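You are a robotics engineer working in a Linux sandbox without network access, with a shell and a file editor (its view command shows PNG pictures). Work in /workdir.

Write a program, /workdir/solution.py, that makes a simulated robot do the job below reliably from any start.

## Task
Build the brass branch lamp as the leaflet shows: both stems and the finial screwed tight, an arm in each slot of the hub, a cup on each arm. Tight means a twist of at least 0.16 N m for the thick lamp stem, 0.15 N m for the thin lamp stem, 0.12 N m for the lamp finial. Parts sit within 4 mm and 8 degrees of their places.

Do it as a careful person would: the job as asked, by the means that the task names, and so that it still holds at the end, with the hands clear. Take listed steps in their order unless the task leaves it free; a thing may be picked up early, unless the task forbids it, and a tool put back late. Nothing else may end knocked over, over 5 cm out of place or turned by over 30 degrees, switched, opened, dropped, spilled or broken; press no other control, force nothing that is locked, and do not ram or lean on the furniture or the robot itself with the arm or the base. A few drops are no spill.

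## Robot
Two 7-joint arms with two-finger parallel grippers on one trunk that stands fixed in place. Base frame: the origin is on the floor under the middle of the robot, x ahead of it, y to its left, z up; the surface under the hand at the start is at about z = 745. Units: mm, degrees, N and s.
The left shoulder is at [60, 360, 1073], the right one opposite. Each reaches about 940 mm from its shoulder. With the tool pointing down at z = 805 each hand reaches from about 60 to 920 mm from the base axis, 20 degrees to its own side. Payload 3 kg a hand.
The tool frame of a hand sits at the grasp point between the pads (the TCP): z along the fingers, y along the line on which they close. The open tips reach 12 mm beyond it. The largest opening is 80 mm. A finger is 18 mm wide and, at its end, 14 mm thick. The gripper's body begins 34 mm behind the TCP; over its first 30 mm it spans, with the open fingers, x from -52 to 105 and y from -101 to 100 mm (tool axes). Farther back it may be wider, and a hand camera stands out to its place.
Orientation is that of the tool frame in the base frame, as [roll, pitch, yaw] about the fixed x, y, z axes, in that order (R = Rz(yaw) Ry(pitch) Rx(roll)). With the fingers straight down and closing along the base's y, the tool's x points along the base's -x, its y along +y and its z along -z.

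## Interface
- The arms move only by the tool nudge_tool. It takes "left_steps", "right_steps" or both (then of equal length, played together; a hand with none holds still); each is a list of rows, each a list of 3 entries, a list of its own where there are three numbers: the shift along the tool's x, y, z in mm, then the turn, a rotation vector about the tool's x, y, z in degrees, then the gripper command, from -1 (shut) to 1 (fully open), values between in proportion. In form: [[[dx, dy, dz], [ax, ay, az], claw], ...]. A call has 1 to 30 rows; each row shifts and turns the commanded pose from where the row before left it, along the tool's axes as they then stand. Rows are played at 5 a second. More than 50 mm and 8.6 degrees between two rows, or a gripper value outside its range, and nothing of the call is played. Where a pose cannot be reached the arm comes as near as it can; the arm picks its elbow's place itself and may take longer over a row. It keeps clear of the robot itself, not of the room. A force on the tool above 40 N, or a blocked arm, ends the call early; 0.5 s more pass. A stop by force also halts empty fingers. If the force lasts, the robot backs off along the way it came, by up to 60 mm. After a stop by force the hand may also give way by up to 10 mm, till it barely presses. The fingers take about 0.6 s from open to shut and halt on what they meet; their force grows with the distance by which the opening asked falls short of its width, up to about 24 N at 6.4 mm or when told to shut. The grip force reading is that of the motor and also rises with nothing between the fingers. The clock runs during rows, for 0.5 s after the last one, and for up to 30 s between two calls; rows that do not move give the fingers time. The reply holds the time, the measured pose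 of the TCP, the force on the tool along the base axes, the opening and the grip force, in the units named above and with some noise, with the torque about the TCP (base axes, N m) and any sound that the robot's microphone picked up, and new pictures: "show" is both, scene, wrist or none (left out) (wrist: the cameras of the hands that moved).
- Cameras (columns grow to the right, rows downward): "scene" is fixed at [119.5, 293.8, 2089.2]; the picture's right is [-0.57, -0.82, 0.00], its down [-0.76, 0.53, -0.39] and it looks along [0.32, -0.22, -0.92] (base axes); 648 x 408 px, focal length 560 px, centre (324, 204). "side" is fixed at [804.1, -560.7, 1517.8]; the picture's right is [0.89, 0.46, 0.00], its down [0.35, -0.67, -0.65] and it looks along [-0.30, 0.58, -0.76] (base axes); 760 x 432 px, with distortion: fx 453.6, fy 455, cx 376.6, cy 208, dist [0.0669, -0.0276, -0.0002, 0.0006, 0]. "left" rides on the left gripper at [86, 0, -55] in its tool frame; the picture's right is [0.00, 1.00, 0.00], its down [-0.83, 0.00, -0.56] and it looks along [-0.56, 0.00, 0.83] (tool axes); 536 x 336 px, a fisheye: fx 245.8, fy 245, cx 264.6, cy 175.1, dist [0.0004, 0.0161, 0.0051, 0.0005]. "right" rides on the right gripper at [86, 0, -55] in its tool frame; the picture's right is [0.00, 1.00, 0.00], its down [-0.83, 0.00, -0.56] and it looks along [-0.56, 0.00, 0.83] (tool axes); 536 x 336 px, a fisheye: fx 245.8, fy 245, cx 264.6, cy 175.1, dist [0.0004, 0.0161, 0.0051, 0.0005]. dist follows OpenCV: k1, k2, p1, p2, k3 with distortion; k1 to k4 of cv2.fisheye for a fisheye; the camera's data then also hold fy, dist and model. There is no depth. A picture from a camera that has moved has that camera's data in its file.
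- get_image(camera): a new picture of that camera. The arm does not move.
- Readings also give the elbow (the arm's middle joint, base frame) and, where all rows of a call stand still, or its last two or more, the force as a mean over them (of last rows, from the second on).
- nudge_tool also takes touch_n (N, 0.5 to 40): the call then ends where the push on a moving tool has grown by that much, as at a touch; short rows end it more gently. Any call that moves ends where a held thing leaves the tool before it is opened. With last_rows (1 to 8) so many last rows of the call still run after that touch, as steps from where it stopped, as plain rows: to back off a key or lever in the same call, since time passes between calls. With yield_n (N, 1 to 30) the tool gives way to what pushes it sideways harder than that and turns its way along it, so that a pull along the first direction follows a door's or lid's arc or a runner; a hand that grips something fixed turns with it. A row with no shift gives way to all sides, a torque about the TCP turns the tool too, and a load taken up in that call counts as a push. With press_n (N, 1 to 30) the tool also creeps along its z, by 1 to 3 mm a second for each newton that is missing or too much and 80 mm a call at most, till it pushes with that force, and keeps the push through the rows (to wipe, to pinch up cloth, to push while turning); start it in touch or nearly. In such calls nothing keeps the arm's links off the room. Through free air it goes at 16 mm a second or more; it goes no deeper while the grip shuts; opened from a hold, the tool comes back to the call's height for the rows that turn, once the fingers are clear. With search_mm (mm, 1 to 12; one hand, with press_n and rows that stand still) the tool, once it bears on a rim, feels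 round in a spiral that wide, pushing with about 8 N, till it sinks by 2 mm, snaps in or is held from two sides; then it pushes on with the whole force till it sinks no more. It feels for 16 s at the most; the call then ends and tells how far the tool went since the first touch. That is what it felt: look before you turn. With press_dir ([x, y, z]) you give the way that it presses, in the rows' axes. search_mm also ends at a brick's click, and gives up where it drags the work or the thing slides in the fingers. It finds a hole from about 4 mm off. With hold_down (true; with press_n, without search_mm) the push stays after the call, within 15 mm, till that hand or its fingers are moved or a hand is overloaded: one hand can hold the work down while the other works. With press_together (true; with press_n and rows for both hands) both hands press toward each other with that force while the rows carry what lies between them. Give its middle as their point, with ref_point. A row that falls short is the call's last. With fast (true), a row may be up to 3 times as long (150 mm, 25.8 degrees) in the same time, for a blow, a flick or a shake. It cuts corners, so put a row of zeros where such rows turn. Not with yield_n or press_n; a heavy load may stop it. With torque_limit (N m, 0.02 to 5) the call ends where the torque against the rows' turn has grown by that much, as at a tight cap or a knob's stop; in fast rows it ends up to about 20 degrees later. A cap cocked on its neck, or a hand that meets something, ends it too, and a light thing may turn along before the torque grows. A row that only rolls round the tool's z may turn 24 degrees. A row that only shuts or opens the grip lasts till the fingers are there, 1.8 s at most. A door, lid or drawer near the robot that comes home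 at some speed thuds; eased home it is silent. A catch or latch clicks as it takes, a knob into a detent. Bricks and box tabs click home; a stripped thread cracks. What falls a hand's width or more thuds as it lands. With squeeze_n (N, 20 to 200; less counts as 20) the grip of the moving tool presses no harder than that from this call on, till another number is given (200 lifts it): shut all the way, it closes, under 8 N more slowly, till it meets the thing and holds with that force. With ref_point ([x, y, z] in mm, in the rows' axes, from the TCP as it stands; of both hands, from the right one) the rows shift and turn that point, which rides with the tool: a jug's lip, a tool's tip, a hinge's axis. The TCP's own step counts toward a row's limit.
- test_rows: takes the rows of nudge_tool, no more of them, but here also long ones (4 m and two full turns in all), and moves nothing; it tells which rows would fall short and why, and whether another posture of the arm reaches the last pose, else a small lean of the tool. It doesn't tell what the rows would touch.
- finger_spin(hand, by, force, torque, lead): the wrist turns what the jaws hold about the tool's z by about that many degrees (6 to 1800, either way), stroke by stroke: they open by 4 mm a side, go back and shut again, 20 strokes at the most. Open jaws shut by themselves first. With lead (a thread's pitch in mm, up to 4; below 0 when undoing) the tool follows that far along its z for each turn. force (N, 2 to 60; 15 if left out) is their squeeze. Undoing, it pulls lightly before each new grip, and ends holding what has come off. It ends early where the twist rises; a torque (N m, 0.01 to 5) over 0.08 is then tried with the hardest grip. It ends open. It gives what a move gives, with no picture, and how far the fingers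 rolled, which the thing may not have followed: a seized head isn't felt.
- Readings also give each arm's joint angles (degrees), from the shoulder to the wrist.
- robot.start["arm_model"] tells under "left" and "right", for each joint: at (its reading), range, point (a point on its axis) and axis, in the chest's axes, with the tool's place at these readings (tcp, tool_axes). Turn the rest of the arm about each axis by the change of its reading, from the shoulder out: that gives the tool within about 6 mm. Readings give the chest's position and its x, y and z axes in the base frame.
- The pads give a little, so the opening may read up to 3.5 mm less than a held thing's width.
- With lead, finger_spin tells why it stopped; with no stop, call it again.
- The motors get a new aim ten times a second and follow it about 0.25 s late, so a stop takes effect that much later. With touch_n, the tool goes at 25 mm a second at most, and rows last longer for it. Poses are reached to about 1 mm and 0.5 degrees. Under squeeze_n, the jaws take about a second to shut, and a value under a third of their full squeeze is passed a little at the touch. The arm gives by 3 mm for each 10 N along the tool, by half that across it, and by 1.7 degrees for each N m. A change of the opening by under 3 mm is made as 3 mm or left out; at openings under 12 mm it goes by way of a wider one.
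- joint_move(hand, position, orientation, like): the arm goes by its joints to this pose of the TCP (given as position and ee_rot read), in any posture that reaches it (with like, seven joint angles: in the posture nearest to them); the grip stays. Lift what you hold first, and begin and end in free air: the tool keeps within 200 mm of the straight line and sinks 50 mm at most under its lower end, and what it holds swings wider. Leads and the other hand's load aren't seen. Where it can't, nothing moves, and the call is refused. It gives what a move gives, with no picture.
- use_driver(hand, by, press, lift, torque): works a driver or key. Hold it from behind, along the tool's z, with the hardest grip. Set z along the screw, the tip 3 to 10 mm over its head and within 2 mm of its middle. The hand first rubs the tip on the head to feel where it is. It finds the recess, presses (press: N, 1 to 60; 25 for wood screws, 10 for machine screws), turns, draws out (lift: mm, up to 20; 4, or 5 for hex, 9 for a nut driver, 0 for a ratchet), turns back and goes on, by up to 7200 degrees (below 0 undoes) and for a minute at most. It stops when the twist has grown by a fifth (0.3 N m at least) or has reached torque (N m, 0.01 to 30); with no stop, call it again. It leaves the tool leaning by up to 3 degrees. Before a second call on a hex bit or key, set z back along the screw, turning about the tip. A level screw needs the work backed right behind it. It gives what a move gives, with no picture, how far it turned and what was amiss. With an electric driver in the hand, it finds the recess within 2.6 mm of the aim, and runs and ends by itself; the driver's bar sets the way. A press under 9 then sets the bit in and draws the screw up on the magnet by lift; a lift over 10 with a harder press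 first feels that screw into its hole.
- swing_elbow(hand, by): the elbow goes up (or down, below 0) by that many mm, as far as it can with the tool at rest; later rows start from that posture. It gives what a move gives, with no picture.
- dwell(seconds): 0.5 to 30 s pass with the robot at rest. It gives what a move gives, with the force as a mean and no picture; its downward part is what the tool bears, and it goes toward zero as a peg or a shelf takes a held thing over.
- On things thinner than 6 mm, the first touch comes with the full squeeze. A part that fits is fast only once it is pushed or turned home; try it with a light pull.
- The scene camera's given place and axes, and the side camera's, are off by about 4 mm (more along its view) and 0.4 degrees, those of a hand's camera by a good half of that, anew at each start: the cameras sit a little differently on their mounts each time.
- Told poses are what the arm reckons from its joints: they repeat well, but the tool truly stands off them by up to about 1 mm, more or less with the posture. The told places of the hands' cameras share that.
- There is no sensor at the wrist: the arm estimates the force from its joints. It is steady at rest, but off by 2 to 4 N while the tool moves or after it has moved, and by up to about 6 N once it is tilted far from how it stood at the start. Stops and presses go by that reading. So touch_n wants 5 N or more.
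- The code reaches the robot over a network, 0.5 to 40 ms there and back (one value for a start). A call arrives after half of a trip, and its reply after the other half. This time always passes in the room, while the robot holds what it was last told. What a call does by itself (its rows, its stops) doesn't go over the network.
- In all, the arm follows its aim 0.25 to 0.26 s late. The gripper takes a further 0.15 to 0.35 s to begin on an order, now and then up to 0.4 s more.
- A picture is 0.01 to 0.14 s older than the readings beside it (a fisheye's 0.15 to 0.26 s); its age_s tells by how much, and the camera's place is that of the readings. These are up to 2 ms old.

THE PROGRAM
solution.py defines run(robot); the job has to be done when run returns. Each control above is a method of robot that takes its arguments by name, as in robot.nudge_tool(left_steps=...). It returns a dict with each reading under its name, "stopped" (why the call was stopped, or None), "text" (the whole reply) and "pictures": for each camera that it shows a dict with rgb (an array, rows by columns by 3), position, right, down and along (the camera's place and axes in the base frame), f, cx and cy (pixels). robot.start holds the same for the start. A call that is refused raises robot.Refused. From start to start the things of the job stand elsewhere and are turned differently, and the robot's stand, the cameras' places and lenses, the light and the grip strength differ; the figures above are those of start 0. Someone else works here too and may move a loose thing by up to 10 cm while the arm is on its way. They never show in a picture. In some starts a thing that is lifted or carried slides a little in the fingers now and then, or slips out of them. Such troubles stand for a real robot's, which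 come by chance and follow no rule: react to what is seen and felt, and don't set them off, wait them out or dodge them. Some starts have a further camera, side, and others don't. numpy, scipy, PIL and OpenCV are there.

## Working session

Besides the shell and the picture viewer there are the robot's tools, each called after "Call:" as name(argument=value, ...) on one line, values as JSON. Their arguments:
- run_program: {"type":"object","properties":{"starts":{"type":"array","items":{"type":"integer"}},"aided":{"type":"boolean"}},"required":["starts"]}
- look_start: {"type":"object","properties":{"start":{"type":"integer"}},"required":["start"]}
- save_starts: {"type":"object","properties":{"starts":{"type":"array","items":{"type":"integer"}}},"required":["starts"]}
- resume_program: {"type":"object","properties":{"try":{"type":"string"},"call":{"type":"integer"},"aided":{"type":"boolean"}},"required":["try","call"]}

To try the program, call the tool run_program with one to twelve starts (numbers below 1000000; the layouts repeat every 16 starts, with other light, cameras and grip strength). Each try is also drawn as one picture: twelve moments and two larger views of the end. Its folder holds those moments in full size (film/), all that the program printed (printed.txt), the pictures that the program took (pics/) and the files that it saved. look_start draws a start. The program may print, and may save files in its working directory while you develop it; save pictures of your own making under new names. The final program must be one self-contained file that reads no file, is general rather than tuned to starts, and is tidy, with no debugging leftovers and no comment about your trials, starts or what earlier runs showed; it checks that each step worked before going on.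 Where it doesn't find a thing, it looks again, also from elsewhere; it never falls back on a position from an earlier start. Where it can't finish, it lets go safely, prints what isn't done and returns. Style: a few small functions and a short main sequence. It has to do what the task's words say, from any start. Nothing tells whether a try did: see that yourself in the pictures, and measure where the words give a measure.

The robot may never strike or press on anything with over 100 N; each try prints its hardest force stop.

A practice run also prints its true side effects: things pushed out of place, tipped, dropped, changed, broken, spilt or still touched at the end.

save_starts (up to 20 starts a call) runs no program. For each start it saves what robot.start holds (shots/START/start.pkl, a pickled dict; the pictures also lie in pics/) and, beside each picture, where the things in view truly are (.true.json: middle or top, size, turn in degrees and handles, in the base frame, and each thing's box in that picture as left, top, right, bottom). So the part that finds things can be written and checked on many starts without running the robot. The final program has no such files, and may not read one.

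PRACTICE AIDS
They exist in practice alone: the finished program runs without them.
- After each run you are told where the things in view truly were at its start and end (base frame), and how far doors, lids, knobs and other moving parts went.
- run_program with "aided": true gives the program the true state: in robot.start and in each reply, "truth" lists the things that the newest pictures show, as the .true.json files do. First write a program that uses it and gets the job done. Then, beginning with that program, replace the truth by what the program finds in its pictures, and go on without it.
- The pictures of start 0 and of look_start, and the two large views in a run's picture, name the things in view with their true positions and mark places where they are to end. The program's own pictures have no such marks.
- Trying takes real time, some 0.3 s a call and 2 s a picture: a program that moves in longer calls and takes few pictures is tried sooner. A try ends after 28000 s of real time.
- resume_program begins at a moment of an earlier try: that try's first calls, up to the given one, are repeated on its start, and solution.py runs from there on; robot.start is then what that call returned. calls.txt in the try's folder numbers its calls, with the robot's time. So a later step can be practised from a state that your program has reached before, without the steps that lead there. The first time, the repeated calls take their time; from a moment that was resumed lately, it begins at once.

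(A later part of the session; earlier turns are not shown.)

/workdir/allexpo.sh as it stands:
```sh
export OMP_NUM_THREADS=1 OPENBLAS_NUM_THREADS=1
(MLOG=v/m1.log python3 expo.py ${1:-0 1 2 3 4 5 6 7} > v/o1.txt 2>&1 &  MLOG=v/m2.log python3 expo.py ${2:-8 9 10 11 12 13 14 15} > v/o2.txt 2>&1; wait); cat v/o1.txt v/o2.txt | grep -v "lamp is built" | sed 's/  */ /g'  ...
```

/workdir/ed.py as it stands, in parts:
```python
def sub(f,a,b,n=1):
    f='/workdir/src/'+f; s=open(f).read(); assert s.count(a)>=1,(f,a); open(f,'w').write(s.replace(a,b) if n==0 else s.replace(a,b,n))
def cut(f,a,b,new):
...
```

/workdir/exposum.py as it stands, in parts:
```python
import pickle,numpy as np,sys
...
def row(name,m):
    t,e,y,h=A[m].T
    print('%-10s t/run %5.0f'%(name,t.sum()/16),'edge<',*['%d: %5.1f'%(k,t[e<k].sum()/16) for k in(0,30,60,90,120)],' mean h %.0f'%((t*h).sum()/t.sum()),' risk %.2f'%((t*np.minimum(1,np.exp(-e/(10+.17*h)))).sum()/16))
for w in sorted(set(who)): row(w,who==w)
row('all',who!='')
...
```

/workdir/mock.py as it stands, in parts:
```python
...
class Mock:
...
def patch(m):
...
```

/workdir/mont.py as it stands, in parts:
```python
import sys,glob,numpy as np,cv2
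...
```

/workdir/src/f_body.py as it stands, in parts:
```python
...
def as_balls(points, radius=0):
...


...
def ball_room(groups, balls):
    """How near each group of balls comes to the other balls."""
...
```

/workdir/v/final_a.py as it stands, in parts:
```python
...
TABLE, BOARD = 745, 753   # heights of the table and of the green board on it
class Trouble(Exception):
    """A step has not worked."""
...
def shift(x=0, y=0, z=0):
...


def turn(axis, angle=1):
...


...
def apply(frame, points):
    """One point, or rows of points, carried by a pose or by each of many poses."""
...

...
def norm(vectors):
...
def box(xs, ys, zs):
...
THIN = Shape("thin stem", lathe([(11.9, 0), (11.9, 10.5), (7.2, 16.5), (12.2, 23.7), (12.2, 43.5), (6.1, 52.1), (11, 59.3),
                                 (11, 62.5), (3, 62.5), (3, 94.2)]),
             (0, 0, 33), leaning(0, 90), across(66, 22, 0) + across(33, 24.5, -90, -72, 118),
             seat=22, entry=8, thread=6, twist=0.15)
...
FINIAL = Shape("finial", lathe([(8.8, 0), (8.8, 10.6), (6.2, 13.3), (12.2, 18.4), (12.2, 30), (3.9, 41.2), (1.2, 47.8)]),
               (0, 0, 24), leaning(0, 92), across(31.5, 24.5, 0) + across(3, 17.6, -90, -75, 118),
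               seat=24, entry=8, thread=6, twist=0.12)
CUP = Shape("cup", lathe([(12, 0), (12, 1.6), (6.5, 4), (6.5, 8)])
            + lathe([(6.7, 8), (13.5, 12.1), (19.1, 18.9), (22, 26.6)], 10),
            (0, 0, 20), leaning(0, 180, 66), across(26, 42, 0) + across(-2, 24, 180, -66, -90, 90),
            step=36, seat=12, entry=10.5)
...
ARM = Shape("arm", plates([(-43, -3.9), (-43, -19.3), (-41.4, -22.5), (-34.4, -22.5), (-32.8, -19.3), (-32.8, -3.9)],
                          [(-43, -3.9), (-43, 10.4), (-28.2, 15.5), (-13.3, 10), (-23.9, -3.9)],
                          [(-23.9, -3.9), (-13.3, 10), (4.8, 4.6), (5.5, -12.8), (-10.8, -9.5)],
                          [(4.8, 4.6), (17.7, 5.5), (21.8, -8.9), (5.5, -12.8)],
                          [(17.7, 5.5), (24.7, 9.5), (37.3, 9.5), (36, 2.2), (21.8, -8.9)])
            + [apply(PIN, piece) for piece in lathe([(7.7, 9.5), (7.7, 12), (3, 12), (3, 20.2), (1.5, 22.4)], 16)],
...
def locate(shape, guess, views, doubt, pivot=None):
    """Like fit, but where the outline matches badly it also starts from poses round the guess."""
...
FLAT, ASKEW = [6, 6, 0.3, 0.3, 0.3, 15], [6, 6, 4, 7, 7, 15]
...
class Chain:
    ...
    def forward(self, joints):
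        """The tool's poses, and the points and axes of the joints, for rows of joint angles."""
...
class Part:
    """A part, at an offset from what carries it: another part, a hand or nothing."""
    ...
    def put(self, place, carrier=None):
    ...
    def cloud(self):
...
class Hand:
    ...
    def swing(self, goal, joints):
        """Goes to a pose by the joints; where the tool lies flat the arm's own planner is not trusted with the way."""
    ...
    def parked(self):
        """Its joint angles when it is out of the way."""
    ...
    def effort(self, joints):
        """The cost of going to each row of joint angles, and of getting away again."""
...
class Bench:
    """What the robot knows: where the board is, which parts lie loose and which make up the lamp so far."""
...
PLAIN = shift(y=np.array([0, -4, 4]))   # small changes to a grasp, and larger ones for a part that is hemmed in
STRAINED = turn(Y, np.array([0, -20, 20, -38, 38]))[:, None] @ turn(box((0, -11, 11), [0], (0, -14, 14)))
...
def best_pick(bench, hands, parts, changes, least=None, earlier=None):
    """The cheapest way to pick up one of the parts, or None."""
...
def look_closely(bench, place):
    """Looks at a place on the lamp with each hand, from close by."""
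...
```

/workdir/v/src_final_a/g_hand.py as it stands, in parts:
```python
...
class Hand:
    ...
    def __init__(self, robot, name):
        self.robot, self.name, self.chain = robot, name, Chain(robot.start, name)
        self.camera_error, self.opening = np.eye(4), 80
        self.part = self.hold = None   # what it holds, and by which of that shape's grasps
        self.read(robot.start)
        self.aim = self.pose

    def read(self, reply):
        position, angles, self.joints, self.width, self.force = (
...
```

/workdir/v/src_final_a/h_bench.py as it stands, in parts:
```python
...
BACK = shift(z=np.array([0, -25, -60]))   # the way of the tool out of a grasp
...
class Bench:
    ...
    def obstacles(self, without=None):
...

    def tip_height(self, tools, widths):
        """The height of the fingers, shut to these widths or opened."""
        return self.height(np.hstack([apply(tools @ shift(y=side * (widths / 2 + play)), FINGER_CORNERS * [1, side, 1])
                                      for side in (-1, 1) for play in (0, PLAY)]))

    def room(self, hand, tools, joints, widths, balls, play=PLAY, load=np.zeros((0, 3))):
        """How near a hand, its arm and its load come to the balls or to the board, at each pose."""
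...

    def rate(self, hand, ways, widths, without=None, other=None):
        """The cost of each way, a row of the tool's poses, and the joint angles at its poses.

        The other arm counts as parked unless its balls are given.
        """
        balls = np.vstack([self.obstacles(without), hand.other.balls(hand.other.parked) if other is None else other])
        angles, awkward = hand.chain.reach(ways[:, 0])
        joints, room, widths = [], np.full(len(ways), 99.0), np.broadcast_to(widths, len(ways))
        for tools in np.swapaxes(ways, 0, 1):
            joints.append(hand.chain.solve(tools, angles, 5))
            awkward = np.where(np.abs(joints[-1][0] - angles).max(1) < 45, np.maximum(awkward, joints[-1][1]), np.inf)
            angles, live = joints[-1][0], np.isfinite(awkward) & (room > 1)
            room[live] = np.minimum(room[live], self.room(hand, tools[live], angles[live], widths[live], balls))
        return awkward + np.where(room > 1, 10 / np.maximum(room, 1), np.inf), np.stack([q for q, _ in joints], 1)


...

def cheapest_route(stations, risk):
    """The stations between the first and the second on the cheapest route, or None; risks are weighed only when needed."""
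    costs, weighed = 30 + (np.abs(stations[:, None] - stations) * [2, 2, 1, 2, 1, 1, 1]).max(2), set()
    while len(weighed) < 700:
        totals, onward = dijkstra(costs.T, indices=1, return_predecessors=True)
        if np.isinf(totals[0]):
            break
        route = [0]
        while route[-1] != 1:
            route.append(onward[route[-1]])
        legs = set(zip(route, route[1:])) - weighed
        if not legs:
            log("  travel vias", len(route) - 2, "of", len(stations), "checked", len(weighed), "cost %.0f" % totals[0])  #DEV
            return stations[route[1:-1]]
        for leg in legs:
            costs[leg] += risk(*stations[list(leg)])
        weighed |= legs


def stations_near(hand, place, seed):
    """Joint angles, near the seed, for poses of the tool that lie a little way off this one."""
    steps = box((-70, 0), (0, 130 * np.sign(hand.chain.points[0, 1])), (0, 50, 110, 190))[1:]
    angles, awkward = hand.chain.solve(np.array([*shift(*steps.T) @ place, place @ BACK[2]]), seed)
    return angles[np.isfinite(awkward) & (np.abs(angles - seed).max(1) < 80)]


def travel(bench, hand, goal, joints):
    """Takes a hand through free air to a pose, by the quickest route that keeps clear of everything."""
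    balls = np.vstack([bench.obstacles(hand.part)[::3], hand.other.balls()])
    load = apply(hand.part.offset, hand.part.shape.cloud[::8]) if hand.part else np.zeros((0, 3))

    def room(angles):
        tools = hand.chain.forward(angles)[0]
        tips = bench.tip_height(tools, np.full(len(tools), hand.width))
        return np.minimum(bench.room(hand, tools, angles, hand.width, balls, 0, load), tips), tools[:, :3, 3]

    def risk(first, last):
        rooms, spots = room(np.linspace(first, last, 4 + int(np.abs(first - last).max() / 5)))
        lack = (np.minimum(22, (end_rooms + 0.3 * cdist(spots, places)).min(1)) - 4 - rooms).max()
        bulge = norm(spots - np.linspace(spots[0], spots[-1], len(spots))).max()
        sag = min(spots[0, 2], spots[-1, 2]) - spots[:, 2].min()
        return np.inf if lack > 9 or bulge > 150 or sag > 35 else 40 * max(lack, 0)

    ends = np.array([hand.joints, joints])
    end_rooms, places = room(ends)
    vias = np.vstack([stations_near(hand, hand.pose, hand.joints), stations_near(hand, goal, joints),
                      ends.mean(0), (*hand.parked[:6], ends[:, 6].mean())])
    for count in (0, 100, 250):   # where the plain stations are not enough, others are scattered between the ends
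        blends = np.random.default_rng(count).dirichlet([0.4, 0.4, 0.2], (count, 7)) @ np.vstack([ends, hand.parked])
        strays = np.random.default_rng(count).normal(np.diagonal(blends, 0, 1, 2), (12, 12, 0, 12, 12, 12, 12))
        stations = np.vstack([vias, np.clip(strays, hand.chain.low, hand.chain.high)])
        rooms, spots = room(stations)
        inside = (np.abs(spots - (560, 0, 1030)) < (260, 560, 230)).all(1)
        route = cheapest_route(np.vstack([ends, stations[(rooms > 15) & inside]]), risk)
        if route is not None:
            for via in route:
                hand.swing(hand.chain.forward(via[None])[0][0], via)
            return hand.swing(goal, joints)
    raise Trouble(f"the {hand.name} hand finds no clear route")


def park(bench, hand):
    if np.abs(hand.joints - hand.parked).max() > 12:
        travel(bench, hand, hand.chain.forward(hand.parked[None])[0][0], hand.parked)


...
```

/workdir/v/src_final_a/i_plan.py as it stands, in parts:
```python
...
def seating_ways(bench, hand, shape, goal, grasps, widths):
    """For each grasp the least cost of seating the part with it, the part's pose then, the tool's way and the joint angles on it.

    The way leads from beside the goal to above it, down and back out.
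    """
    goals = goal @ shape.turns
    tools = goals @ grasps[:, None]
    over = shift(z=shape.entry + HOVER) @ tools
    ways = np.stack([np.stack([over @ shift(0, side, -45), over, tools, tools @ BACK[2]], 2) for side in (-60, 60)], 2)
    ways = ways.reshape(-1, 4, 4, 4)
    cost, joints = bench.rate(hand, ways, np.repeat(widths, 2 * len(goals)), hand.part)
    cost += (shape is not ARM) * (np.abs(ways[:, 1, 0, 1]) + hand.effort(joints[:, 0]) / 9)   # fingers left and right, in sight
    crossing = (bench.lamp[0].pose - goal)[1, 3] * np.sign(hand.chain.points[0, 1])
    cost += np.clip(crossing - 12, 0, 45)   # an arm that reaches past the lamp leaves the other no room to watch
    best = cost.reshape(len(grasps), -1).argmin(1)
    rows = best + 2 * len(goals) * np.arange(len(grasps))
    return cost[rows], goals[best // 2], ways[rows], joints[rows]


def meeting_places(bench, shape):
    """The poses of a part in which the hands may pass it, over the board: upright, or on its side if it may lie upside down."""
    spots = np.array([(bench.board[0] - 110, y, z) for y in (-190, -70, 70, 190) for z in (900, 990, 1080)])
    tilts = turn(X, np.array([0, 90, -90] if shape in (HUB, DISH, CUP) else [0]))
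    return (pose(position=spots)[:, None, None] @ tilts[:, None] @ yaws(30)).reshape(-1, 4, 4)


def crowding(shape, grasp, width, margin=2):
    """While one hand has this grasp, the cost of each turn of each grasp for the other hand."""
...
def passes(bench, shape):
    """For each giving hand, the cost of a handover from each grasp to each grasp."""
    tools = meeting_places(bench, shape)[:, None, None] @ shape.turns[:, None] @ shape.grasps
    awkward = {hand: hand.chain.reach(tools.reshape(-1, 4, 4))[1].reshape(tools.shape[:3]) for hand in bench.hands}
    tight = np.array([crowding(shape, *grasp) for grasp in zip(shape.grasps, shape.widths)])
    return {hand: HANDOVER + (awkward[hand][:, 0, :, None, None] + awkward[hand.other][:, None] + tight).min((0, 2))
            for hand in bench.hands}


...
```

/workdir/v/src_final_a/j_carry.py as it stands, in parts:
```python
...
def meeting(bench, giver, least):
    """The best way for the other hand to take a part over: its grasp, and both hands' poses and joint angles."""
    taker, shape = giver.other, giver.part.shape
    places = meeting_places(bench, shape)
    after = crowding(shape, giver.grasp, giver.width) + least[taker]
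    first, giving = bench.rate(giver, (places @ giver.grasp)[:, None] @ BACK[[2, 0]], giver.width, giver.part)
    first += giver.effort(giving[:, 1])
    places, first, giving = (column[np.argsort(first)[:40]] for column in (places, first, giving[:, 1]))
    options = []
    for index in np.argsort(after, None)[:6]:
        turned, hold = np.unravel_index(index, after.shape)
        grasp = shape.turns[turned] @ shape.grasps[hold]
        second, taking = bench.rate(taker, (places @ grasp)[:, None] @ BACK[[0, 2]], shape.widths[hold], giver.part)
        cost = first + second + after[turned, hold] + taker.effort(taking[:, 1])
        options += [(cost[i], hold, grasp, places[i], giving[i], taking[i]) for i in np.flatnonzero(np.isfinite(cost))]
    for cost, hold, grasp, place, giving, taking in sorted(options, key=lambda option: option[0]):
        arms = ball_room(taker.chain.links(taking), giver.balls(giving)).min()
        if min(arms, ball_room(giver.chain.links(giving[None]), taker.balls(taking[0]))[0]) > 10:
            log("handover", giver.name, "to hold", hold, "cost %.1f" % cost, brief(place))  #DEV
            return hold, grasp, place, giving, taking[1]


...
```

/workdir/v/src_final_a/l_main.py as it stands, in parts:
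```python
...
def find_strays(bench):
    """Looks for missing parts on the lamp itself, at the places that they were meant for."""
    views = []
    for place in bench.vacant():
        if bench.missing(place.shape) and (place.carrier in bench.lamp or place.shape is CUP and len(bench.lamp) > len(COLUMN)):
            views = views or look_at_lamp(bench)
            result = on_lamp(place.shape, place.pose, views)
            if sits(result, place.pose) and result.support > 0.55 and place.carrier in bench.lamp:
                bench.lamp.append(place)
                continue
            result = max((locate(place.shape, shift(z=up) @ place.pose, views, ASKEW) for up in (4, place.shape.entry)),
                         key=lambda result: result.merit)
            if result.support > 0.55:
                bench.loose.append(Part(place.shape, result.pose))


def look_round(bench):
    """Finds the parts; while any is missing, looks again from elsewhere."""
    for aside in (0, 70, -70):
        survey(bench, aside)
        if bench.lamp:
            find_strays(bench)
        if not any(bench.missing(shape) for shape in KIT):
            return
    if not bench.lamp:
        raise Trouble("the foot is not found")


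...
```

```bash
cd /workdir; cat > /tmp/e2.py <<'EOF'
from ed import *
sub('h_bench.py','''    def tip_height(self''','''    def peril(self, points):
        """How great the danger is that a load which falls here ends on the floor: the table ends where the board does."""
        inside, height = points[..., 0] - self.board[0] + 163, np.maximum(points[..., 2] - BOARD, 0)
        return np.exp(-np.maximum(inside, 0) / (20 + height / 2)) + np.clip(1 - inside / 15, 0, 2)

    def tip_height(self''')
sub('h_bench.py','''    def rate(self, hand, ways, widths, without=None, other=None):''','''    def rate(self, hand, ways, widths, without=None, other=None, margin=0):''')
sub('h_bench.py','''self.room(hand, tools[live], angles[live], widths[live], balls))''','''self.room(hand, tools[live], angles[live], widths[live], balls) - margin)''')
sub('h_bench.py','''def cheapest_route(stations, risk):
    """The stations between the first and the second on the cheapest route, or None; risks are weighed only when needed."""
    costs, weighed = 30 + (np.abs(stations[:, None] - stations) * [2, 2, 1, 2, 1, 1, 1]).max(2), set()
''','''def cheapest_route(stations, perils, risk):
    """The stations between the first and the second on the cheapest route, or None; risks are weighed only when needed."""
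    lengths = 30 + (np.abs(stations[:, None] - stations) * [2, 2, 1, 2, 1, 1, 1]).max(2)
    costs, weighed = lengths * (1 + 3 * (perils[:, None] + perils)), set()
''')
sub('h_bench.py','box((-70, 0), (0, 130','box((0, -70, 80), (0, 130')
cut('h_bench.py','def travel(','def park(','''def travel(bench, hand, goal, joints):
    """Takes a hand through free air to a pose, by a quick route that keeps clear of everything and its load over the board."""
    balls = np.vstack([bench.obstacles(hand.part)[::3], hand.other.balls()])
    load = apply(hand.part.offset, hand.part.shape.cloud[::8]) if hand.part else np.zeros((0, 3))

    def judge(angles):
        tools = hand.chain.forward(angles)[0]
        tips, spots = bench.tip_height(tools, np.full(len(tools), hand.width)), tools[:, :3, 3]
        perils = bench.peril(apply(tools, load.mean(0))) if hand.part else np.zeros(len(tools))
        return np.minimum(bench.room(hand, tools, angles, hand.width, balls, 0, load), tips), spots, perils

    def risk(first, last):
        rooms, spots, perils = judge(np.linspace(first, last, 4 + int(np.abs(first - last).max() / 5)))
        lack = (np.minimum(22, (end_rooms + 0.3 * cdist(spots, places)).min(1)) - 4 - rooms).max()
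        bulge = norm(spots - np.linspace(spots[0], spots[-1], len(spots))).max()
        sag = min(spots[0, 2], spots[-1, 2]) - spots[:, 2].min()
        stray = 50 * (perils - np.linspace(perils[0], perils[-1], len(perils))).sum()
        return np.inf if lack > 9 or bulge > 150 or sag > 35 else (80 if hand.part else 40) * max(lack, 0) + max(stray, 0)

    ends = np.array([hand.joints, joints])
    end_rooms, places, end_perils = judge(ends)
    vias = np.vstack([stations_near(hand, hand.pose, hand.joints), stations_near(hand, goal, joints),
                      ends.mean(0), (*hand.parked[:6], ends[:, 6].mean())])
    for count in (0, 100, 250):   # where the plain stations are not enough, others are scattered between the ends
        blends = np.random.default_rng(count).dirichlet([0.4, 0.4, 0.2], (count, 7)) @ np.vstack([ends, hand.parked])
        strays = np.random.default_rng(count).normal(np.diagonal(blends, 0, 1, 2), (12, 12, 0, 12, 12, 12, 12))
        stations = np.vstack([vias, np.clip(strays, hand.chain.low, hand.chain.high)])
        rooms, spots, perils = judge(stations)
        good = (rooms > 15) & (np.abs(spots - (560, 0, 1025)) < (260, 560, 235)).all(1)
        route = cheapest_route(np.vstack([ends, stations[good]]), np.r_[end_perils, perils[good]], risk)
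        if route is not None:
            for via in route:
                hand.swing(hand.chain.forward(via[None])[0][0], via)
            return hand.swing(goal, joints)
    raise Trouble(f"the {hand.name} hand finds no clear route")


''')
cut('i_plan.py','    spots = np.array([(bench.board[0] - 110','    tilts =','''    spots = box(bench.board[0] - np.array([110, 55, 0]), (-260, -170, -70, 70, 190), (840, 890, 970, 1070))
''')
sub('i_plan.py','meeting_places(bench, shape)[:, None, None] @ shape.turns','meeting_places(bench, shape)[::5, None, None] @ shape.turns')
sub('i_plan.py','''    crossing =''','''    cost += 3 * bench.peril(ways[:, 0, :3, 3])
    crossing =''')
cut('j_carry.py','    places = meeting_places(bench, shape)','    options = []','''    places = meeting_places(bench, shape)
    places = places[ball_room(as_balls(apply(places, shape.middle)[:, None], 75), bench.obstacles(giver.part)) > 0]
    after = crowding(shape, giver.grasp, giver.width) + least[taker]
    first, giving = bench.rate(giver, (places @ giver.grasp)[:, None] @ BACK[[2, 0]], giver.width, giver.part, margin=20)
    first += giver.effort(giving[:, 1]) + 12 * bench.peril(apply(places, shape.middle))
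    places, first, giving = (column[np.argsort(first)[:300]] for column in (places, first, giving[:, 1]))
''')
sub('j_carry.py','''        second, taking = bench.rate(taker, (places @ grasp)[:, None] @ BACK[[0, 2]], shape.widths[hold], giver.part)
''','''        ways = (places @ grasp)[:, None] @ BACK[[0, 2]]
        second, taking = bench.rate(taker, ways, shape.widths[hold], giver.part, margin=20)
''')
EOF
PYTHONPATH=. python3 /tmp/e2.py; sed -i 's/np.minimum(1,np.exp(-e\/(10+.17\*h)))/np.where(e<0,1,.5*np.exp(-np.maximum(e,0)\/(15+.5*h)))/g' exposum.py; python3 exposum.py; rm -f v/m1.log v/m2.log; time bash allexpo.sh
```

```text
hand_over  t/run   179 edge< 0:   4.1 30:  10.0 60: 159.8 90: 167.0 120: 170.6  mean h 297  risk 64.84
pick       t/run    42 edge< 0:   0.2 30:   7.1 60:  12.2 90:  16.0 120:  22.4  mean h 27  risk 3.04
present    t/run   136 edge< 0:   0.3 30:   1.2 60:  32.0 90:  44.1 120:  63.8  mean h 227  risk 26.92
put_down   t/run     3 edge< 0:   0.0 30:   0.1 60:   0.7 90:   1.1 120:   2.2  mean h 67  risk 0.25
seat       t/run    87 edge< 0:   0.0 30:   0.0 60:   2.3 90:   5.7 120:  14.6  mean h 155  risk 8.42
all        t/run   448 edge< 0:   4.6 30:  18.4 60: 207.0 90: 234.0 120: 273.5  mean h 221  risk 103.48
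[111, 122, 117, 109, 126, 96, 99, 123, 83, 106, 83, 96, 94, 93, 107, 92]
 sim 1251 cpu 45 rss 173 {}
 sim 1286 cpu 50 rss 173 {}
 sim 1302 cpu 49 rss 178 {}
 sim 1292 cpu 52 rss 182 {}
 sim 1323 cpu 59 rss 185 {}
 sim 1238 cpu 41 rss 188 {}
 sim 1226 cpu 38 rss 192 {}
--- start 7 [671. 79.] Setback: the left hand finds no clear route
 sim 921 cpu 31 rss 192 {}
 sim 1198 cpu 48 rss 172 {}
 sim 1293 cpu 50 rss 174 {}
 sim 1206 cpu 47 rss 176 {}
 sim 1268 cpu 51 rss 182 {}
 sim 1246 cpu 48 rss 186 {}
 sim 1240 cpu 47 rss 189 {}
 sim 1280 cpu 43 rss 192 {}
 sim 1236 cpu 41 rss 195 {}
v/o1.txt:7
v/o2.txt:8
hand_over  t/run   201 edge< 0:   0.0 30:   0.8 60:   3.5 90:   6.6 120:  25.7  mean h 214  risk 26.65
pick       t/run    41 edge< 0:   0.2 30:   6.9 60:  11.8 90:  15.7 120:  21.9  mean h 27  risk 3.00
present    t/run   138 edge< 0:   0.0 30:   0.2 60:   1.7 90:   4.5 120:  15.4  mean h 203  risk 15.26
put_down   t/run     3 edge< 0:   0.0 30:   0.0 60:   0.5 90:   0.8 120:   1.4  mean h 46  risk 0.10
seat       t/run    85 edge< 0:   0.0 30:   0.0 60:   1.6 90:   4.3 120:  11.4  mean h 155  risk 7.69
all        t/run   467 edge< 0:   0.2 30:   7.9 60:  19.1 90:  31.9 120:  75.9  mean h 183  risk 52.69
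[62, 60, 61, 53, 64, 44, 53, 46, 46, 58, 41, 58, 49, 49, 54, 46]
real	6m15.244s
user	11m41.993s
sys	0m2.693s
```

```bash
cd /workdir; grep -h "^handover" v/m1.log v/m2.log | sed 's/\[ */[/; s/  */ /g' | awk '{print $8,$9,$10,$11,$NF}' | python3 -c "
import sys,collections,re
C=collections.Counter()
for l in sys.stdin:
    n=re.findall(r'-?\d+\.?\d*',l); C[(int(float(n[1])),int(float(n[2])))]+=1
print(sorted(C.items()))"; grep -h "^handover" v/m1.log | head -14; grep -n "no clear" -B14 v/m1.log | cut -c1-170 | tail -16;  MLOG=v/m3.log python3 diag.py 7 | cut -c1-220; grep -h "travel vias" v/m1.log v/m2.log | awk '{v[$3]++; c+=$7; if($7>m)m=$7; n++} END{for(k in v)print k,v[k]; print c/n,m}'
```

```text
[((-260, 890), 24), ((-260, 970), 7), ((-260, 1070), 9), ((-170, 890), 21), ((-170, 970), 29), ((-170, 1070), 4), ((-70, 890), 9), ((-70, 970), 22), ((-70, 1070), 4), ((70, 890), 5), ((70, 970), 1), ((190, 890), 2), ((190, 970), 15), ((190, 1070), 17)]
handover left to hold 0 cost 11.6 [ 670.4 -170.   890. ] yaw -90.0 tilt 0.0
handover left to hold 0 cost 13.1 [ 670.4 -260.   970. ] yaw -90.0 tilt 0.0
handover right to hold 0 cost 14.6 [670.4 -70.  970. ] yaw 90.0 tilt 0.0
handover left to hold 2 cost 20.9 [ 560.4 -260.  1070. ] yaw 0.0 tilt 0.0
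handover left to hold 11 cost 22.1 [670.4 -70.  970. ] yaw 60.0 tilt 0.0
handover right to hold 2 cost 10.0 [ 670.4 -170.   890. ] yaw 90.0 tilt 0.0
handover left to hold 37 cost 37.2 [670.4 -70.  970. ] yaw -120.0 tilt 0.0
handover right to hold 10 cost 27.3 [615.4 190.  970. ] yaw -120.0 tilt 0.0
handover left to hold 2 cost 14.7 [ 670.4  190.  1070. ] yaw -90.0 tilt 0.0
handover left to hold 10 cost 27.0 [670.4 -70.  970. ] yaw 60.0 tilt 0.0
handover right to hold 1 cost 15.6 [ 670.4 -170.   970. ] yaw 90.0 tilt 0.0
handover left to hold 0 cost 12.7 [ 671.1 -170.   890. ] yaw -90.0 tilt 0.0
handover right to hold 0 cost 12.4 [671.1 -70.  890. ] yaw 90.0 tilt 0.0
handover right to hold 0 cost 14.5 [671.1 -70.  970. ] yaw 90.0 tilt 0.0
8479-  travel vias 1 of 39 checked 21 cost 223
8480-    #401 r t911.8 [ 598.56  -40.97 1137.38] [179.99, 20.0, 120.0] F [0 0 0] M [0, 0, 0] w 80.0 0 q [ 63  15 -30  93 -13  76  97]   
8481-    #402 r t912.9 [ 598.56  -40.97 1027.38] [179.99, 20.0, 120.0] F [0 0 0] M [0, 0, 0] w 80.0 0 q [ 63  19 -30 104 -12  62 100]   
8482-  hold arm support 0.90 50 change [-0.    0.04  0.32] [ 0.27 -0.    0.  ]
8483-    arm [615.5 -69.9 970. ] yaw 120.3 tilt 0.0
8484-    #405 r t914.4 [ 601.14  -45.41 1013.28] [-180.0, 20.0, 120.27] F [0 0 0] M [0, 0, 0] w 18.2 0 q [ 62  20 -30 105 -12  59 100]   
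8485-    #406 r t916.9 [608.89 -58.71 971.  ] [-180.0, 20.0, 120.27] F [0 0 0] M [0, 0, 0] w 18.2 0 q [ 61  23 -30 108 -11  54  99]   
8486-    #407 r t918.2 [608.89 -58.71 971.  ] [-180.0, 20.0, 120.27] F [0 0 0] M [0, 0, 0] w 4.201751524224525 0 q [ 61  23 -30 108 -11  54  99]   
8487-  width 4.201751524224525 nominal 4.2
8488-    #408 l t919.5 [ 627.1  -106.97  949.  ] [-173.38, -90.0, 23.38] F [0 0 0] M [0, 0, 0] w 24.219664837532704 0 q [ 59  49  -4  85 -91  85 -46]   
8489-    #409 l t920.6 [ 575.13 -136.97  949.01] [-173.38, -90.0, 23.38] F [0 0 0] M [0, 0, 0] w 24.219664837532704 0 q [ 63  49  -2  85 -88  90 -46]   
8490-  hold arm support 0.90 50 change [-0.    0.01 -0.  ] [-0.  0.  0.]
8491-    arm [615.5 -69.9 970. ] yaw 120.3 tilt 0.0
8492-seat arm right [623.6  25.2 870.6] yaw -112.0 tilt 0.0
8493:TROUBLE the left hand finds no clear route
--- start 7 [671.  79.]
 caller park left None 
 from [ 575.1 -137.   949. ] yaw 36.0 tilt 90.0 [ 63.  49.  -2.  85. -88.  90. -46.] [] 
 to   [ 487.2  419.8 1070.7] yaw 142.2 tilt 180.0 [ -8. -20.   0. 140.   0.  60. -46.] [] 
 other [608.9 -58.7 971. ] yaw 120.3 tilt 160.0 lamp [645.33  79.01]
Setback: the left hand finds no clear route
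  sim 921 cpu 29 {}
0 1268
1 448
2 84
3 16
4 1
9.97193 481
```

```bash
cd /workdir; ls shots/0 shots/0/pics; python3 mont.py v/sc.png 4 0.62 $(for i in $(seq 0 15); do ls shots/$i/pics/*scene.png; done)
```

```text
shots/0:
pics
start.pkl

shots/0/pics:
000_left.json
000_left.png
000_left.true.json
000_right.json
000_right.png
000_right.true.json
000_scene.json
000_scene.png
000_scene.true.json
000_side.json
000_side.png
000_side.true.json
```

View /workdir/v/sc.png

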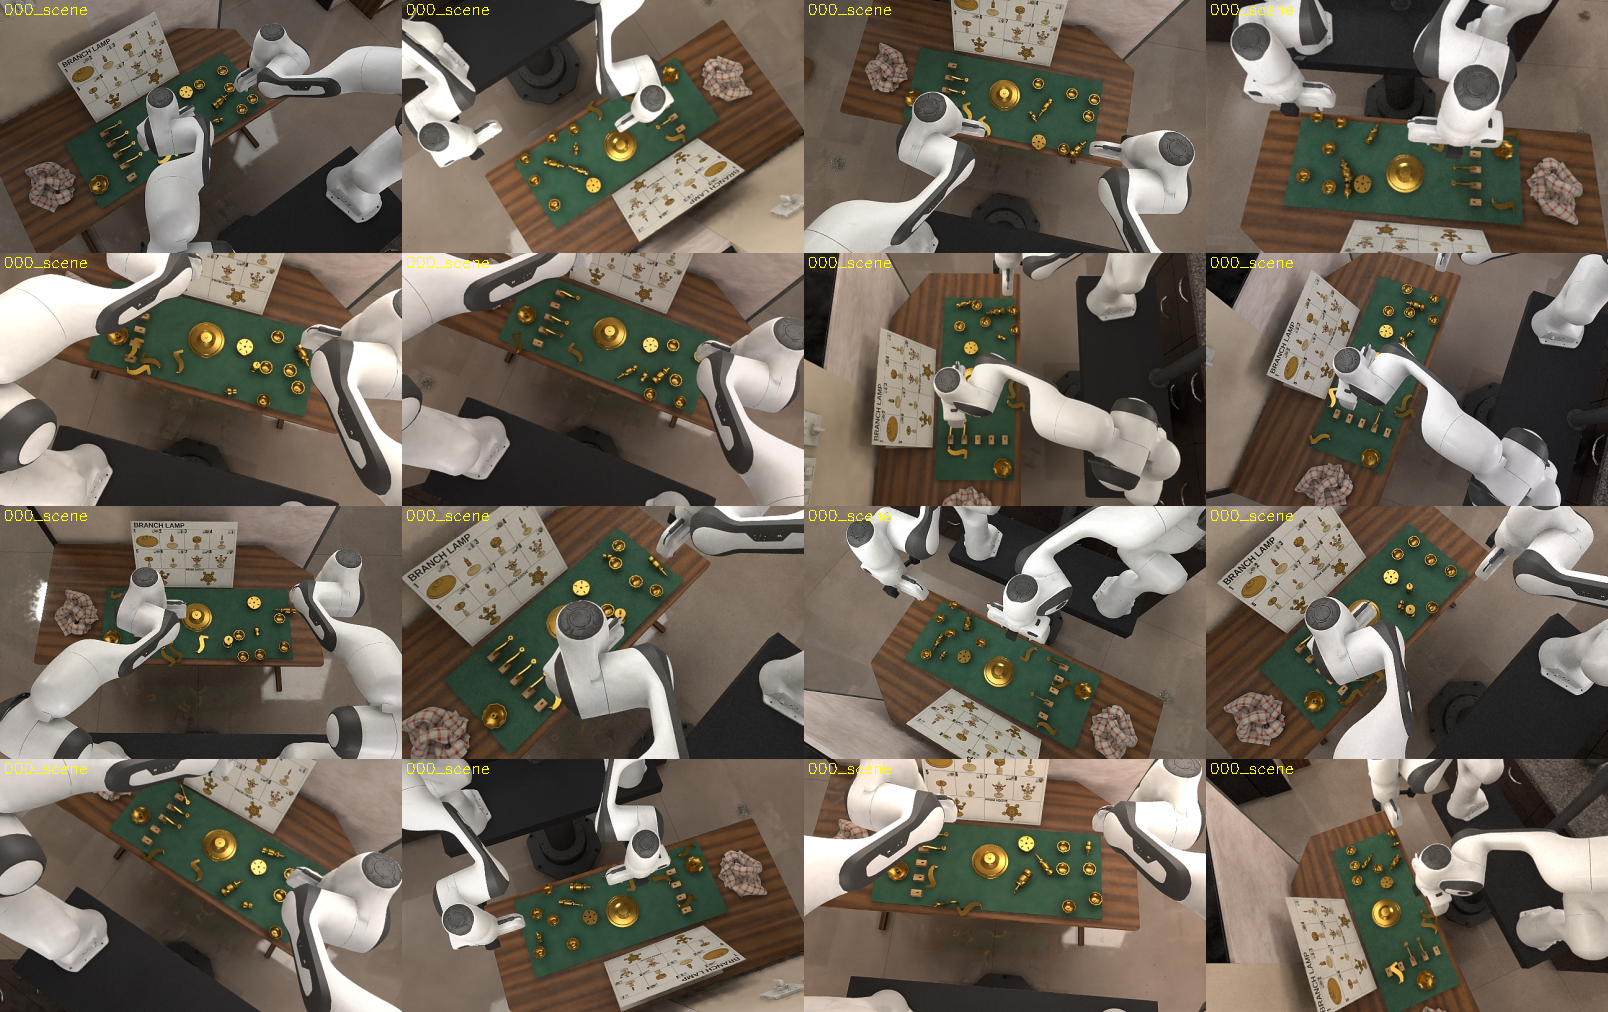

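```bash
cd /workdir; cat > /tmp/e3.py <<'EOF'
from ed import *
cut('h_bench.py','    def peril(','    def tip_height','''    def peril(self, points):
        """How great the danger is that a load which falls at these points rolls off the table, whose front edge is the board's."""
        off, height = points[..., :2] - self.board, np.maximum(points[..., 2] - BOARD, 0)
        inside = np.array([163 + off[..., 0], 490 - np.abs(off[..., 1])])
        return (np.exp(-np.maximum(inside, 0) / (20 + height / 2)) + np.clip(1 - inside / 15, 0, 2)).sum(0)

''')
sub('h_bench.py','place @ BACK[2]]), seed)','place @ BACK[2], place @ shift(z=-150)]), seed)')
sub('h_bench.py','''ends.mean(0), (*hand.parked''','''hand.trail, ends.mean(0), (*hand.parked''')
sub('h_bench.py','''            for via in route:''','''            hand.trail = np.vstack([hand.joints, route])
            for via in route:''')
sub('g_hand.py','''        self.aim = self.pose

    def read''','''        self.aim, self.trail = self.pose, self.joints   # the pose last asked for, and the stations of the last route

    def read''')
EOF
PYTHONPATH=. python3 /tmp/e3.py; rm -f v/m1.log v/m2.log; time bash allexpo.sh; cat fz.sh; sed -n 1,60p fuzz.py
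```

```text
 sim 1248 cpu 44 rss 172 {}
 sim 1300 cpu 57 rss 175 {}
 sim 1312 cpu 59 rss 175 {}
 sim 1289 cpu 53 rss 178 {}
 sim 1326 cpu 68 rss 182 {}
 sim 1238 cpu 58 rss 187 {}
 sim 1222 cpu 54 rss 190 {}
 sim 1328 cpu 49 rss 194 {(439, 'l', 'arm'): -1.4}
 sim 1196 cpu 45 rss 166 {}
 sim 1285 cpu 60 rss 170 {}
 sim 1204 cpu 54 rss 175 {}
 sim 1258 cpu 48 rss 181 {}
 sim 1208 cpu 47 rss 184 {}
 sim 1244 cpu 58 rss 187 {}
 sim 1279 cpu 66 rss 190 {}
 sim 1239 cpu 48 rss 193 {}
v/o1.txt:8
v/o2.txt:8
hand_over  t/run   200 edge< 0:   0.0 30:   0.6 60:   7.3 90:  11.6 120:  36.0  mean h 203  risk 26.75
pick       t/run    42 edge< 0:   0.2 30:   7.1 60:  12.2 90:  16.0 120:  22.4  mean h 27  risk 3.04
present    t/run   142 edge< 0:   0.0 30:   0.2 60:   2.7 90:   6.0 120:  17.3  mean h 202  risk 16.06
put_down   t/run     4 edge< 0:   0.0 30:   0.0 60:   0.5 90:   0.8 120:   1.7  mean h 44  risk 0.10
seat       t/run    87 edge< 0:   0.0 30:   0.0 60:   2.0 90:   5.0 120:  13.0  mean h 155  risk 8.05
all        t/run   475 edge< 0:   0.2 30:   7.9 60:  24.6 90:  39.4 120:  90.5  mean h 177  risk 54.01
[62, 63, 57, 55, 62, 46, 53, 69, 45, 61, 41, 56, 43, 47, 57, 47]
export OMP_NUM_THREADS=1 OPENBLAS_NUM_THREADS=1
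(MLOG=v/f1.log python3 fuzz.py $1 > v/f1.txt 2>&1 &  MLOG=v/f2.log python3 fuzz.py $2 > v/f2.txt 2>&1; wait); cat v/f1.txt v/f2.txt | sed -e 's/Setback: //' -e 's/  */ /g' | cut -c1-260 | uniq -c | sed 's/^ *1 //'
"""mock with drops, slides and moved parts"""
import mock,sys,dev,traceback
from mock import *
def free_spot(m,p,near,spread,rg):
    for i in range(400):
        rest=p.shape.rests[rg.integers(len(p.shape.rests))] if spread<90 else None
        T=turn(Z,rg.uniform(0,360))@rest if rest is not None else pose(p.T[:3,:3])
        if p.shape is ARM and abs(T[2,2])>.9: T=turn(Z,rg.uniform(0,360))@ARM.rests[2]
        xy=near+rg.uniform(-1,1,2)*spread*.7*(1+i/100); c=apply(T,p.shape.middle)
        T=shift(xy[0]-c[0],xy[1]-c[1],BOARD-apply(T,p.shape.cloud)[:,2].min())@T; pts=apply(T,p.shape.cloud)
        o=np.vstack([apply(q.T,q.shape.cloud[::2]) for q in m.parts if q is not p]+[BLOCKS[:,:3]+[*m.board,BOARD]]+[hand_balls(m.T(k),m.w[k])[:,:3] for k in m.ch])
        if (abs(xy-m.board)<(140,380)).all() and cKDTree(o).query(pts)[0].min()>4: return T
    return p.T
for seed in map(int,sys.argv[1:]):
    rg=np.random.default_rng(seed); m=Mock(seed); patch(m); dev.CALLS[0]=0; ev=[]; t=time.time(); dev.log('=========== seed',seed)
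    def hook(s):
        held=[p for p in s.parts if len(p.by)==1 and not p.fixed]
        for p in held:
            k=list(p.by)[0]; r=rg.random()
            if r<.012:
                p.by={}; p.T=free_spot(s,p,p.T[:2,3],60,rg); s.w[k]=0.; ev.append((s.n,'drop',p.shape.name)); dev.log('EVENT',ev[-1],brief(p.T))
            elif r<.03 and p.T[2,3]>790 and norm(p.T[:2,3]-s.parts[0].T[:2,3])>130:
                p.by[k]=shift(rg.normal()*2,0,rg.uniform(0,3))@turn(Y,rg.normal()*5)@p.by[k]; p.T=s.T(k)@p.by[k]; ev.append((s.n,'slide',p.shape.name)); dev.log('EVENT',ev[-1])
        if not held and rg.random()<.006 and s.n>30:
            c=[p for p in s.parts if not p.fixed and p.T[2,3]<790 and p.shape is not FOOT]
            if c: p=c[rg.integers(len(c))]; p.T=free_spot(s,p,apply(p.T,p.shape.middle)[:2],100,rg); ev.append((s.n,'move',p.shape.name)); dev.log('EVENT',ev[-1],brief(p.T))
    m.hook=hook; print('--- seed',seed,flush=True)
    try: dev.run(m)
    except Exception: traceback.print_exc(file=sys.stdout)
    print('  sim %.0f cpu %.0f'%(m.t,time.time()-t),[e for e in ev if e[1]!='slide'],{h[:3]:h[3] for h in sorted(m.hits,key=lambda h:-np.min(h[3]))},flush=True)
real	7m21.923s
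user	12m49.292s
sys	0m3.000s
```

```bash
cd /workdir; cat > t19.py <<'EOF'
import mock,sys,dev
from mock import *
n=int(sys.argv[1]); m=Mock(n); patch(m); b=dev.Bench(m); b.board=m.board
b.places[0].put(shift(min(m.board[0]+20,650),m.board[1],BOARD)); rg=np.random.default_rng(0)
for shape,count,rests in ((CUP,15,(0,1,2)),(ARM,10,(2,3)),(FINIAL,5,(1,)),(THIN,3,(1,))):
    b.lamp=b.places[:count]; foot=b.lamp[0].pose; tree=cKDTree(np.vstack([p.cloud for p in b.lamp]))
    for k in rests:
        out=[]
        for r in (70,80,90,100,115,130,150):
            s=''
            for a in range(0,360,45):
                T=turn(Z,rg.uniform(0,360))@shape.rests[k]; c=apply(T,shape.middle)
                T=shift(*(apply(foot@turn(Z,a+rg.uniform(-20,20)),r*X)[:2]-c[:2]),BOARD-apply(T,shape.cloud)[:,2].min())@T
                if tree.query(apply(T,shape.cloud))[0].min()<2: s+=' '; continue
                p=Part(shape,T); b.loose=[p]
                s+='o' if dev.best_pick(b,b.hands,[p],PLAIN) else 's' if dev.best_pick(b,b.hands,[p],STRAINED) else 'X'
            out.append('%d:%s'%(r,s))
        print(shape.name,k,'|'.join(out),flush=True)
EOF
export OMP_NUM_THREADS=1; (MLOG=v/m1.log python3 t19.py 3 > v/o1.txt 2>&1 & MLOG=v/m2.log python3 t19.py 0 > v/o2.txt 2>&1; wait); cat v/o1.txt v/o2.txt
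```

```text
cup 0 70:        |80:XXXXXXXX|90:XXXXXXXX|100:XsXssXss|115:XXXXsXss|130:Xsssssss|150:Xsssoooo
cup 1 70:        |80:        |90:XXXXXXXX|100:XXXXXsss|115:ssXsssss|130:ssssssss|150:Xsssosoo
cup 2 70:        |80:X  X XX |90:XXXoXXXX|100:XXXXsXsX|115:XXXsossX|130:XXXsXssX|150:XXossosX
arm 2 70:        |80:        |90: X s  o |100:Xs s s  |115:XXooooos|130:Xsoooooo|150:Xooooooo
arm 3 70:        |80:        |90:   o s o|100: XXs   o|115:XsXoosoo|130:ssoooooo|150:Xooooooo
finial 1 70:        |80: XosX o |90:Xoooo sX|100:sssssoss|115:Xsosooso|130:sooosoos|150:sXoooooo
thin stem 1 70:        |80:   sX   |90:  s os  |100: s   s  |115:s  oosos|130:Xsooooos|150:Xsoooooo
cup 0 70:        |80:XXXXXXXX|90:XXXXXXXX|100:XXXssXss|115:XXXXsXss|130:Xsssssss|150:Xsssoooo
cup 1 70:        |80:        |90:XXXXXXXX|100:XXXXXssX|115:ssssssss|130:ssssssss|150:Xsssosoo
cup 2 70:        |80:X  X XX |90:sXXoXXXX|100:sXXXsXsX|115:XXXsossX|130:XoXsXssX|150:XXossoso
arm 2 70:        |80:        |90: X s  o |100:Xs s s  |115:XXoooooo|130:oooooooo|150:Xooooooo
arm 3 70:        |80:        |90:   o s o|100: sss   o|115:XsXoosoo|130:Xsoooooo|150:sooooooo
finial 1 70:        |80: XosX o |90:Xoooo sX|100:XXsssoss|115:Xoosooso|130:Xoooooos|150:ssoooooo
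thin stem 1 70:        |80:   sX   |90:  s os  |100: s   s  |115:s  oosoo|130:osooooos|150:Xooooooo
```

```bash
cd /workdir; cat > /tmp/e4.py <<'EOF'
from ed import *
sub('l_main.py','''            if result.support > 0.55:
                bench.loose.append''','''            if result.support > 0.55:
                result = locate(place.shape, result.pose, views + look_closely(bench, place), ASKEW)
            if result.support > 0.55:
                bench.loose.append''')
sub('l_main.py','''def look_round(bench):
    """Finds the parts; while any is missing, looks again from elsewhere."""
    for aside in (0, 70, -70):''','''def look_round(bench, setbacks):
    """Finds the parts; after a setback, and while any is missing, it looks from elsewhere."""
    for aside in np.roll((0, -70, 70), setbacks // 2):''')
sub('l_main.py','look_round(bench)\n','look_round(bench, len(progress))\n')
EOF
grep -c "setbacks" src/l_main.py; grep -q setbacks src/l_main.py || PYTHONPATH=. python3 /tmp/e4.py; grep -n "look_round" src/*.py x_*.py | cut -c1-120; cat x_few.py x_wrap.py | cut -c1-200; cat fn.sh; cat armstat.py; python3 build.py dev x_few.py
```

```text
0
src/l_main.py:37:def look_round(bench, setbacks):
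src/l_main.py:139:            look_round(bench, len(progress))
_N=[0]
def on_trouble(bench):
    _N[0]+=1
    if _N[0]>7: raise SystemExit('too many troubles')
_run=run
class Spy:
    def __init__(s,r): s.r=r; s.start=r.start; s.Refused=r.Refused
    def __getattr__(s,k):
        f=getattr(s.r,k)
        def g(**a):
            r=f(**a)
            if r.get('truth'):
                LASTTRUTH[0]=r['truth']
            return r
        return g
def run(robot):
    try: _run(Spy(robot))
    except BaseException as e:
        import traceback; log(traceback.format_exc()); print('ENDED',repr(e)[:200])
f () 
{ 
    sed -n "$2,$3p" runs/$1/log.txt | sed -e 's/  */ /g' -e 's/np.float64//g' -e 's/\([0-9]\.[0-9][0-9]\)[0-9]\{3,\}/\1/g' -e 's/ M \[[^]]*\]//' -e 's/stops so far: [0-9]*, the hardest at [0-9]* N//' | grep -v "PIC.*\]$\|travel vias" | cut -c1-${4:-220}
}
import re,sys,glob,numpy as np
np.set_printoptions(precision=1,suppress=True,linewidth=200)
num=lambda s:np.array([float(x) for x in s.split()])
rows=[]
for d in sorted(g for a in sys.argv[1:] for g in glob.glob('runs/%s_*/log.txt'%a)):
    L=open(d).read().split('\n'); i=0; out=None
    for i,l in enumerate(L):
        if l.startswith('seat arm'):
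            yaw=np.radians(float(re.search(r'yaw (\S+)',l).group(1))); R=np.array([[np.cos(yaw),np.sin(yaw),0],[-np.sin(yaw),np.cos(yaw),0],[0,0,1]])
            out=[d[5:16],l.split()[2][0],'%4.0f'%np.degrees(yaw)]; calls=[]; g=0
        elif out is not None:
            m=re.match(r'\s+#\d+ (\w) t\S+ \[([^]]*)\] \[[^]]*\] F \[([^]]*)\].* w (\S+) (\S+) q',l)
            if m and m.group(1)==out[1]: calls.append((num(m.group(2)),num(m.group(3)),'stopped' in l)); g=max(g,float(m.group(5)))
            if 'hold arm' in l and 'short' not in out[-1]: base=len(calls)
            if l.startswith('  short'):
                s=re.findall(r'-?[\d.]+',l); out.append('| short %s at %s dF %s'%(s[0],s[1],R@(calls[-1][1]-calls[base][1])))
            if 'tip off' in l: out.append('tip '+str(num(re.search(r'\[([^]]*)\]',l).group(1))))
            if 'pressed to' in l: out.append('P'+l.split()[-1]+' dF '+str(R@(calls[-1][1]-calls[base][1])))
            if l.startswith(('CHECK','TROUBLE')): print(*out[:3],'g%.0f'%g,*out[3:],l[:3] if l[0]=='T' else ''); out=None
1831 lines
```

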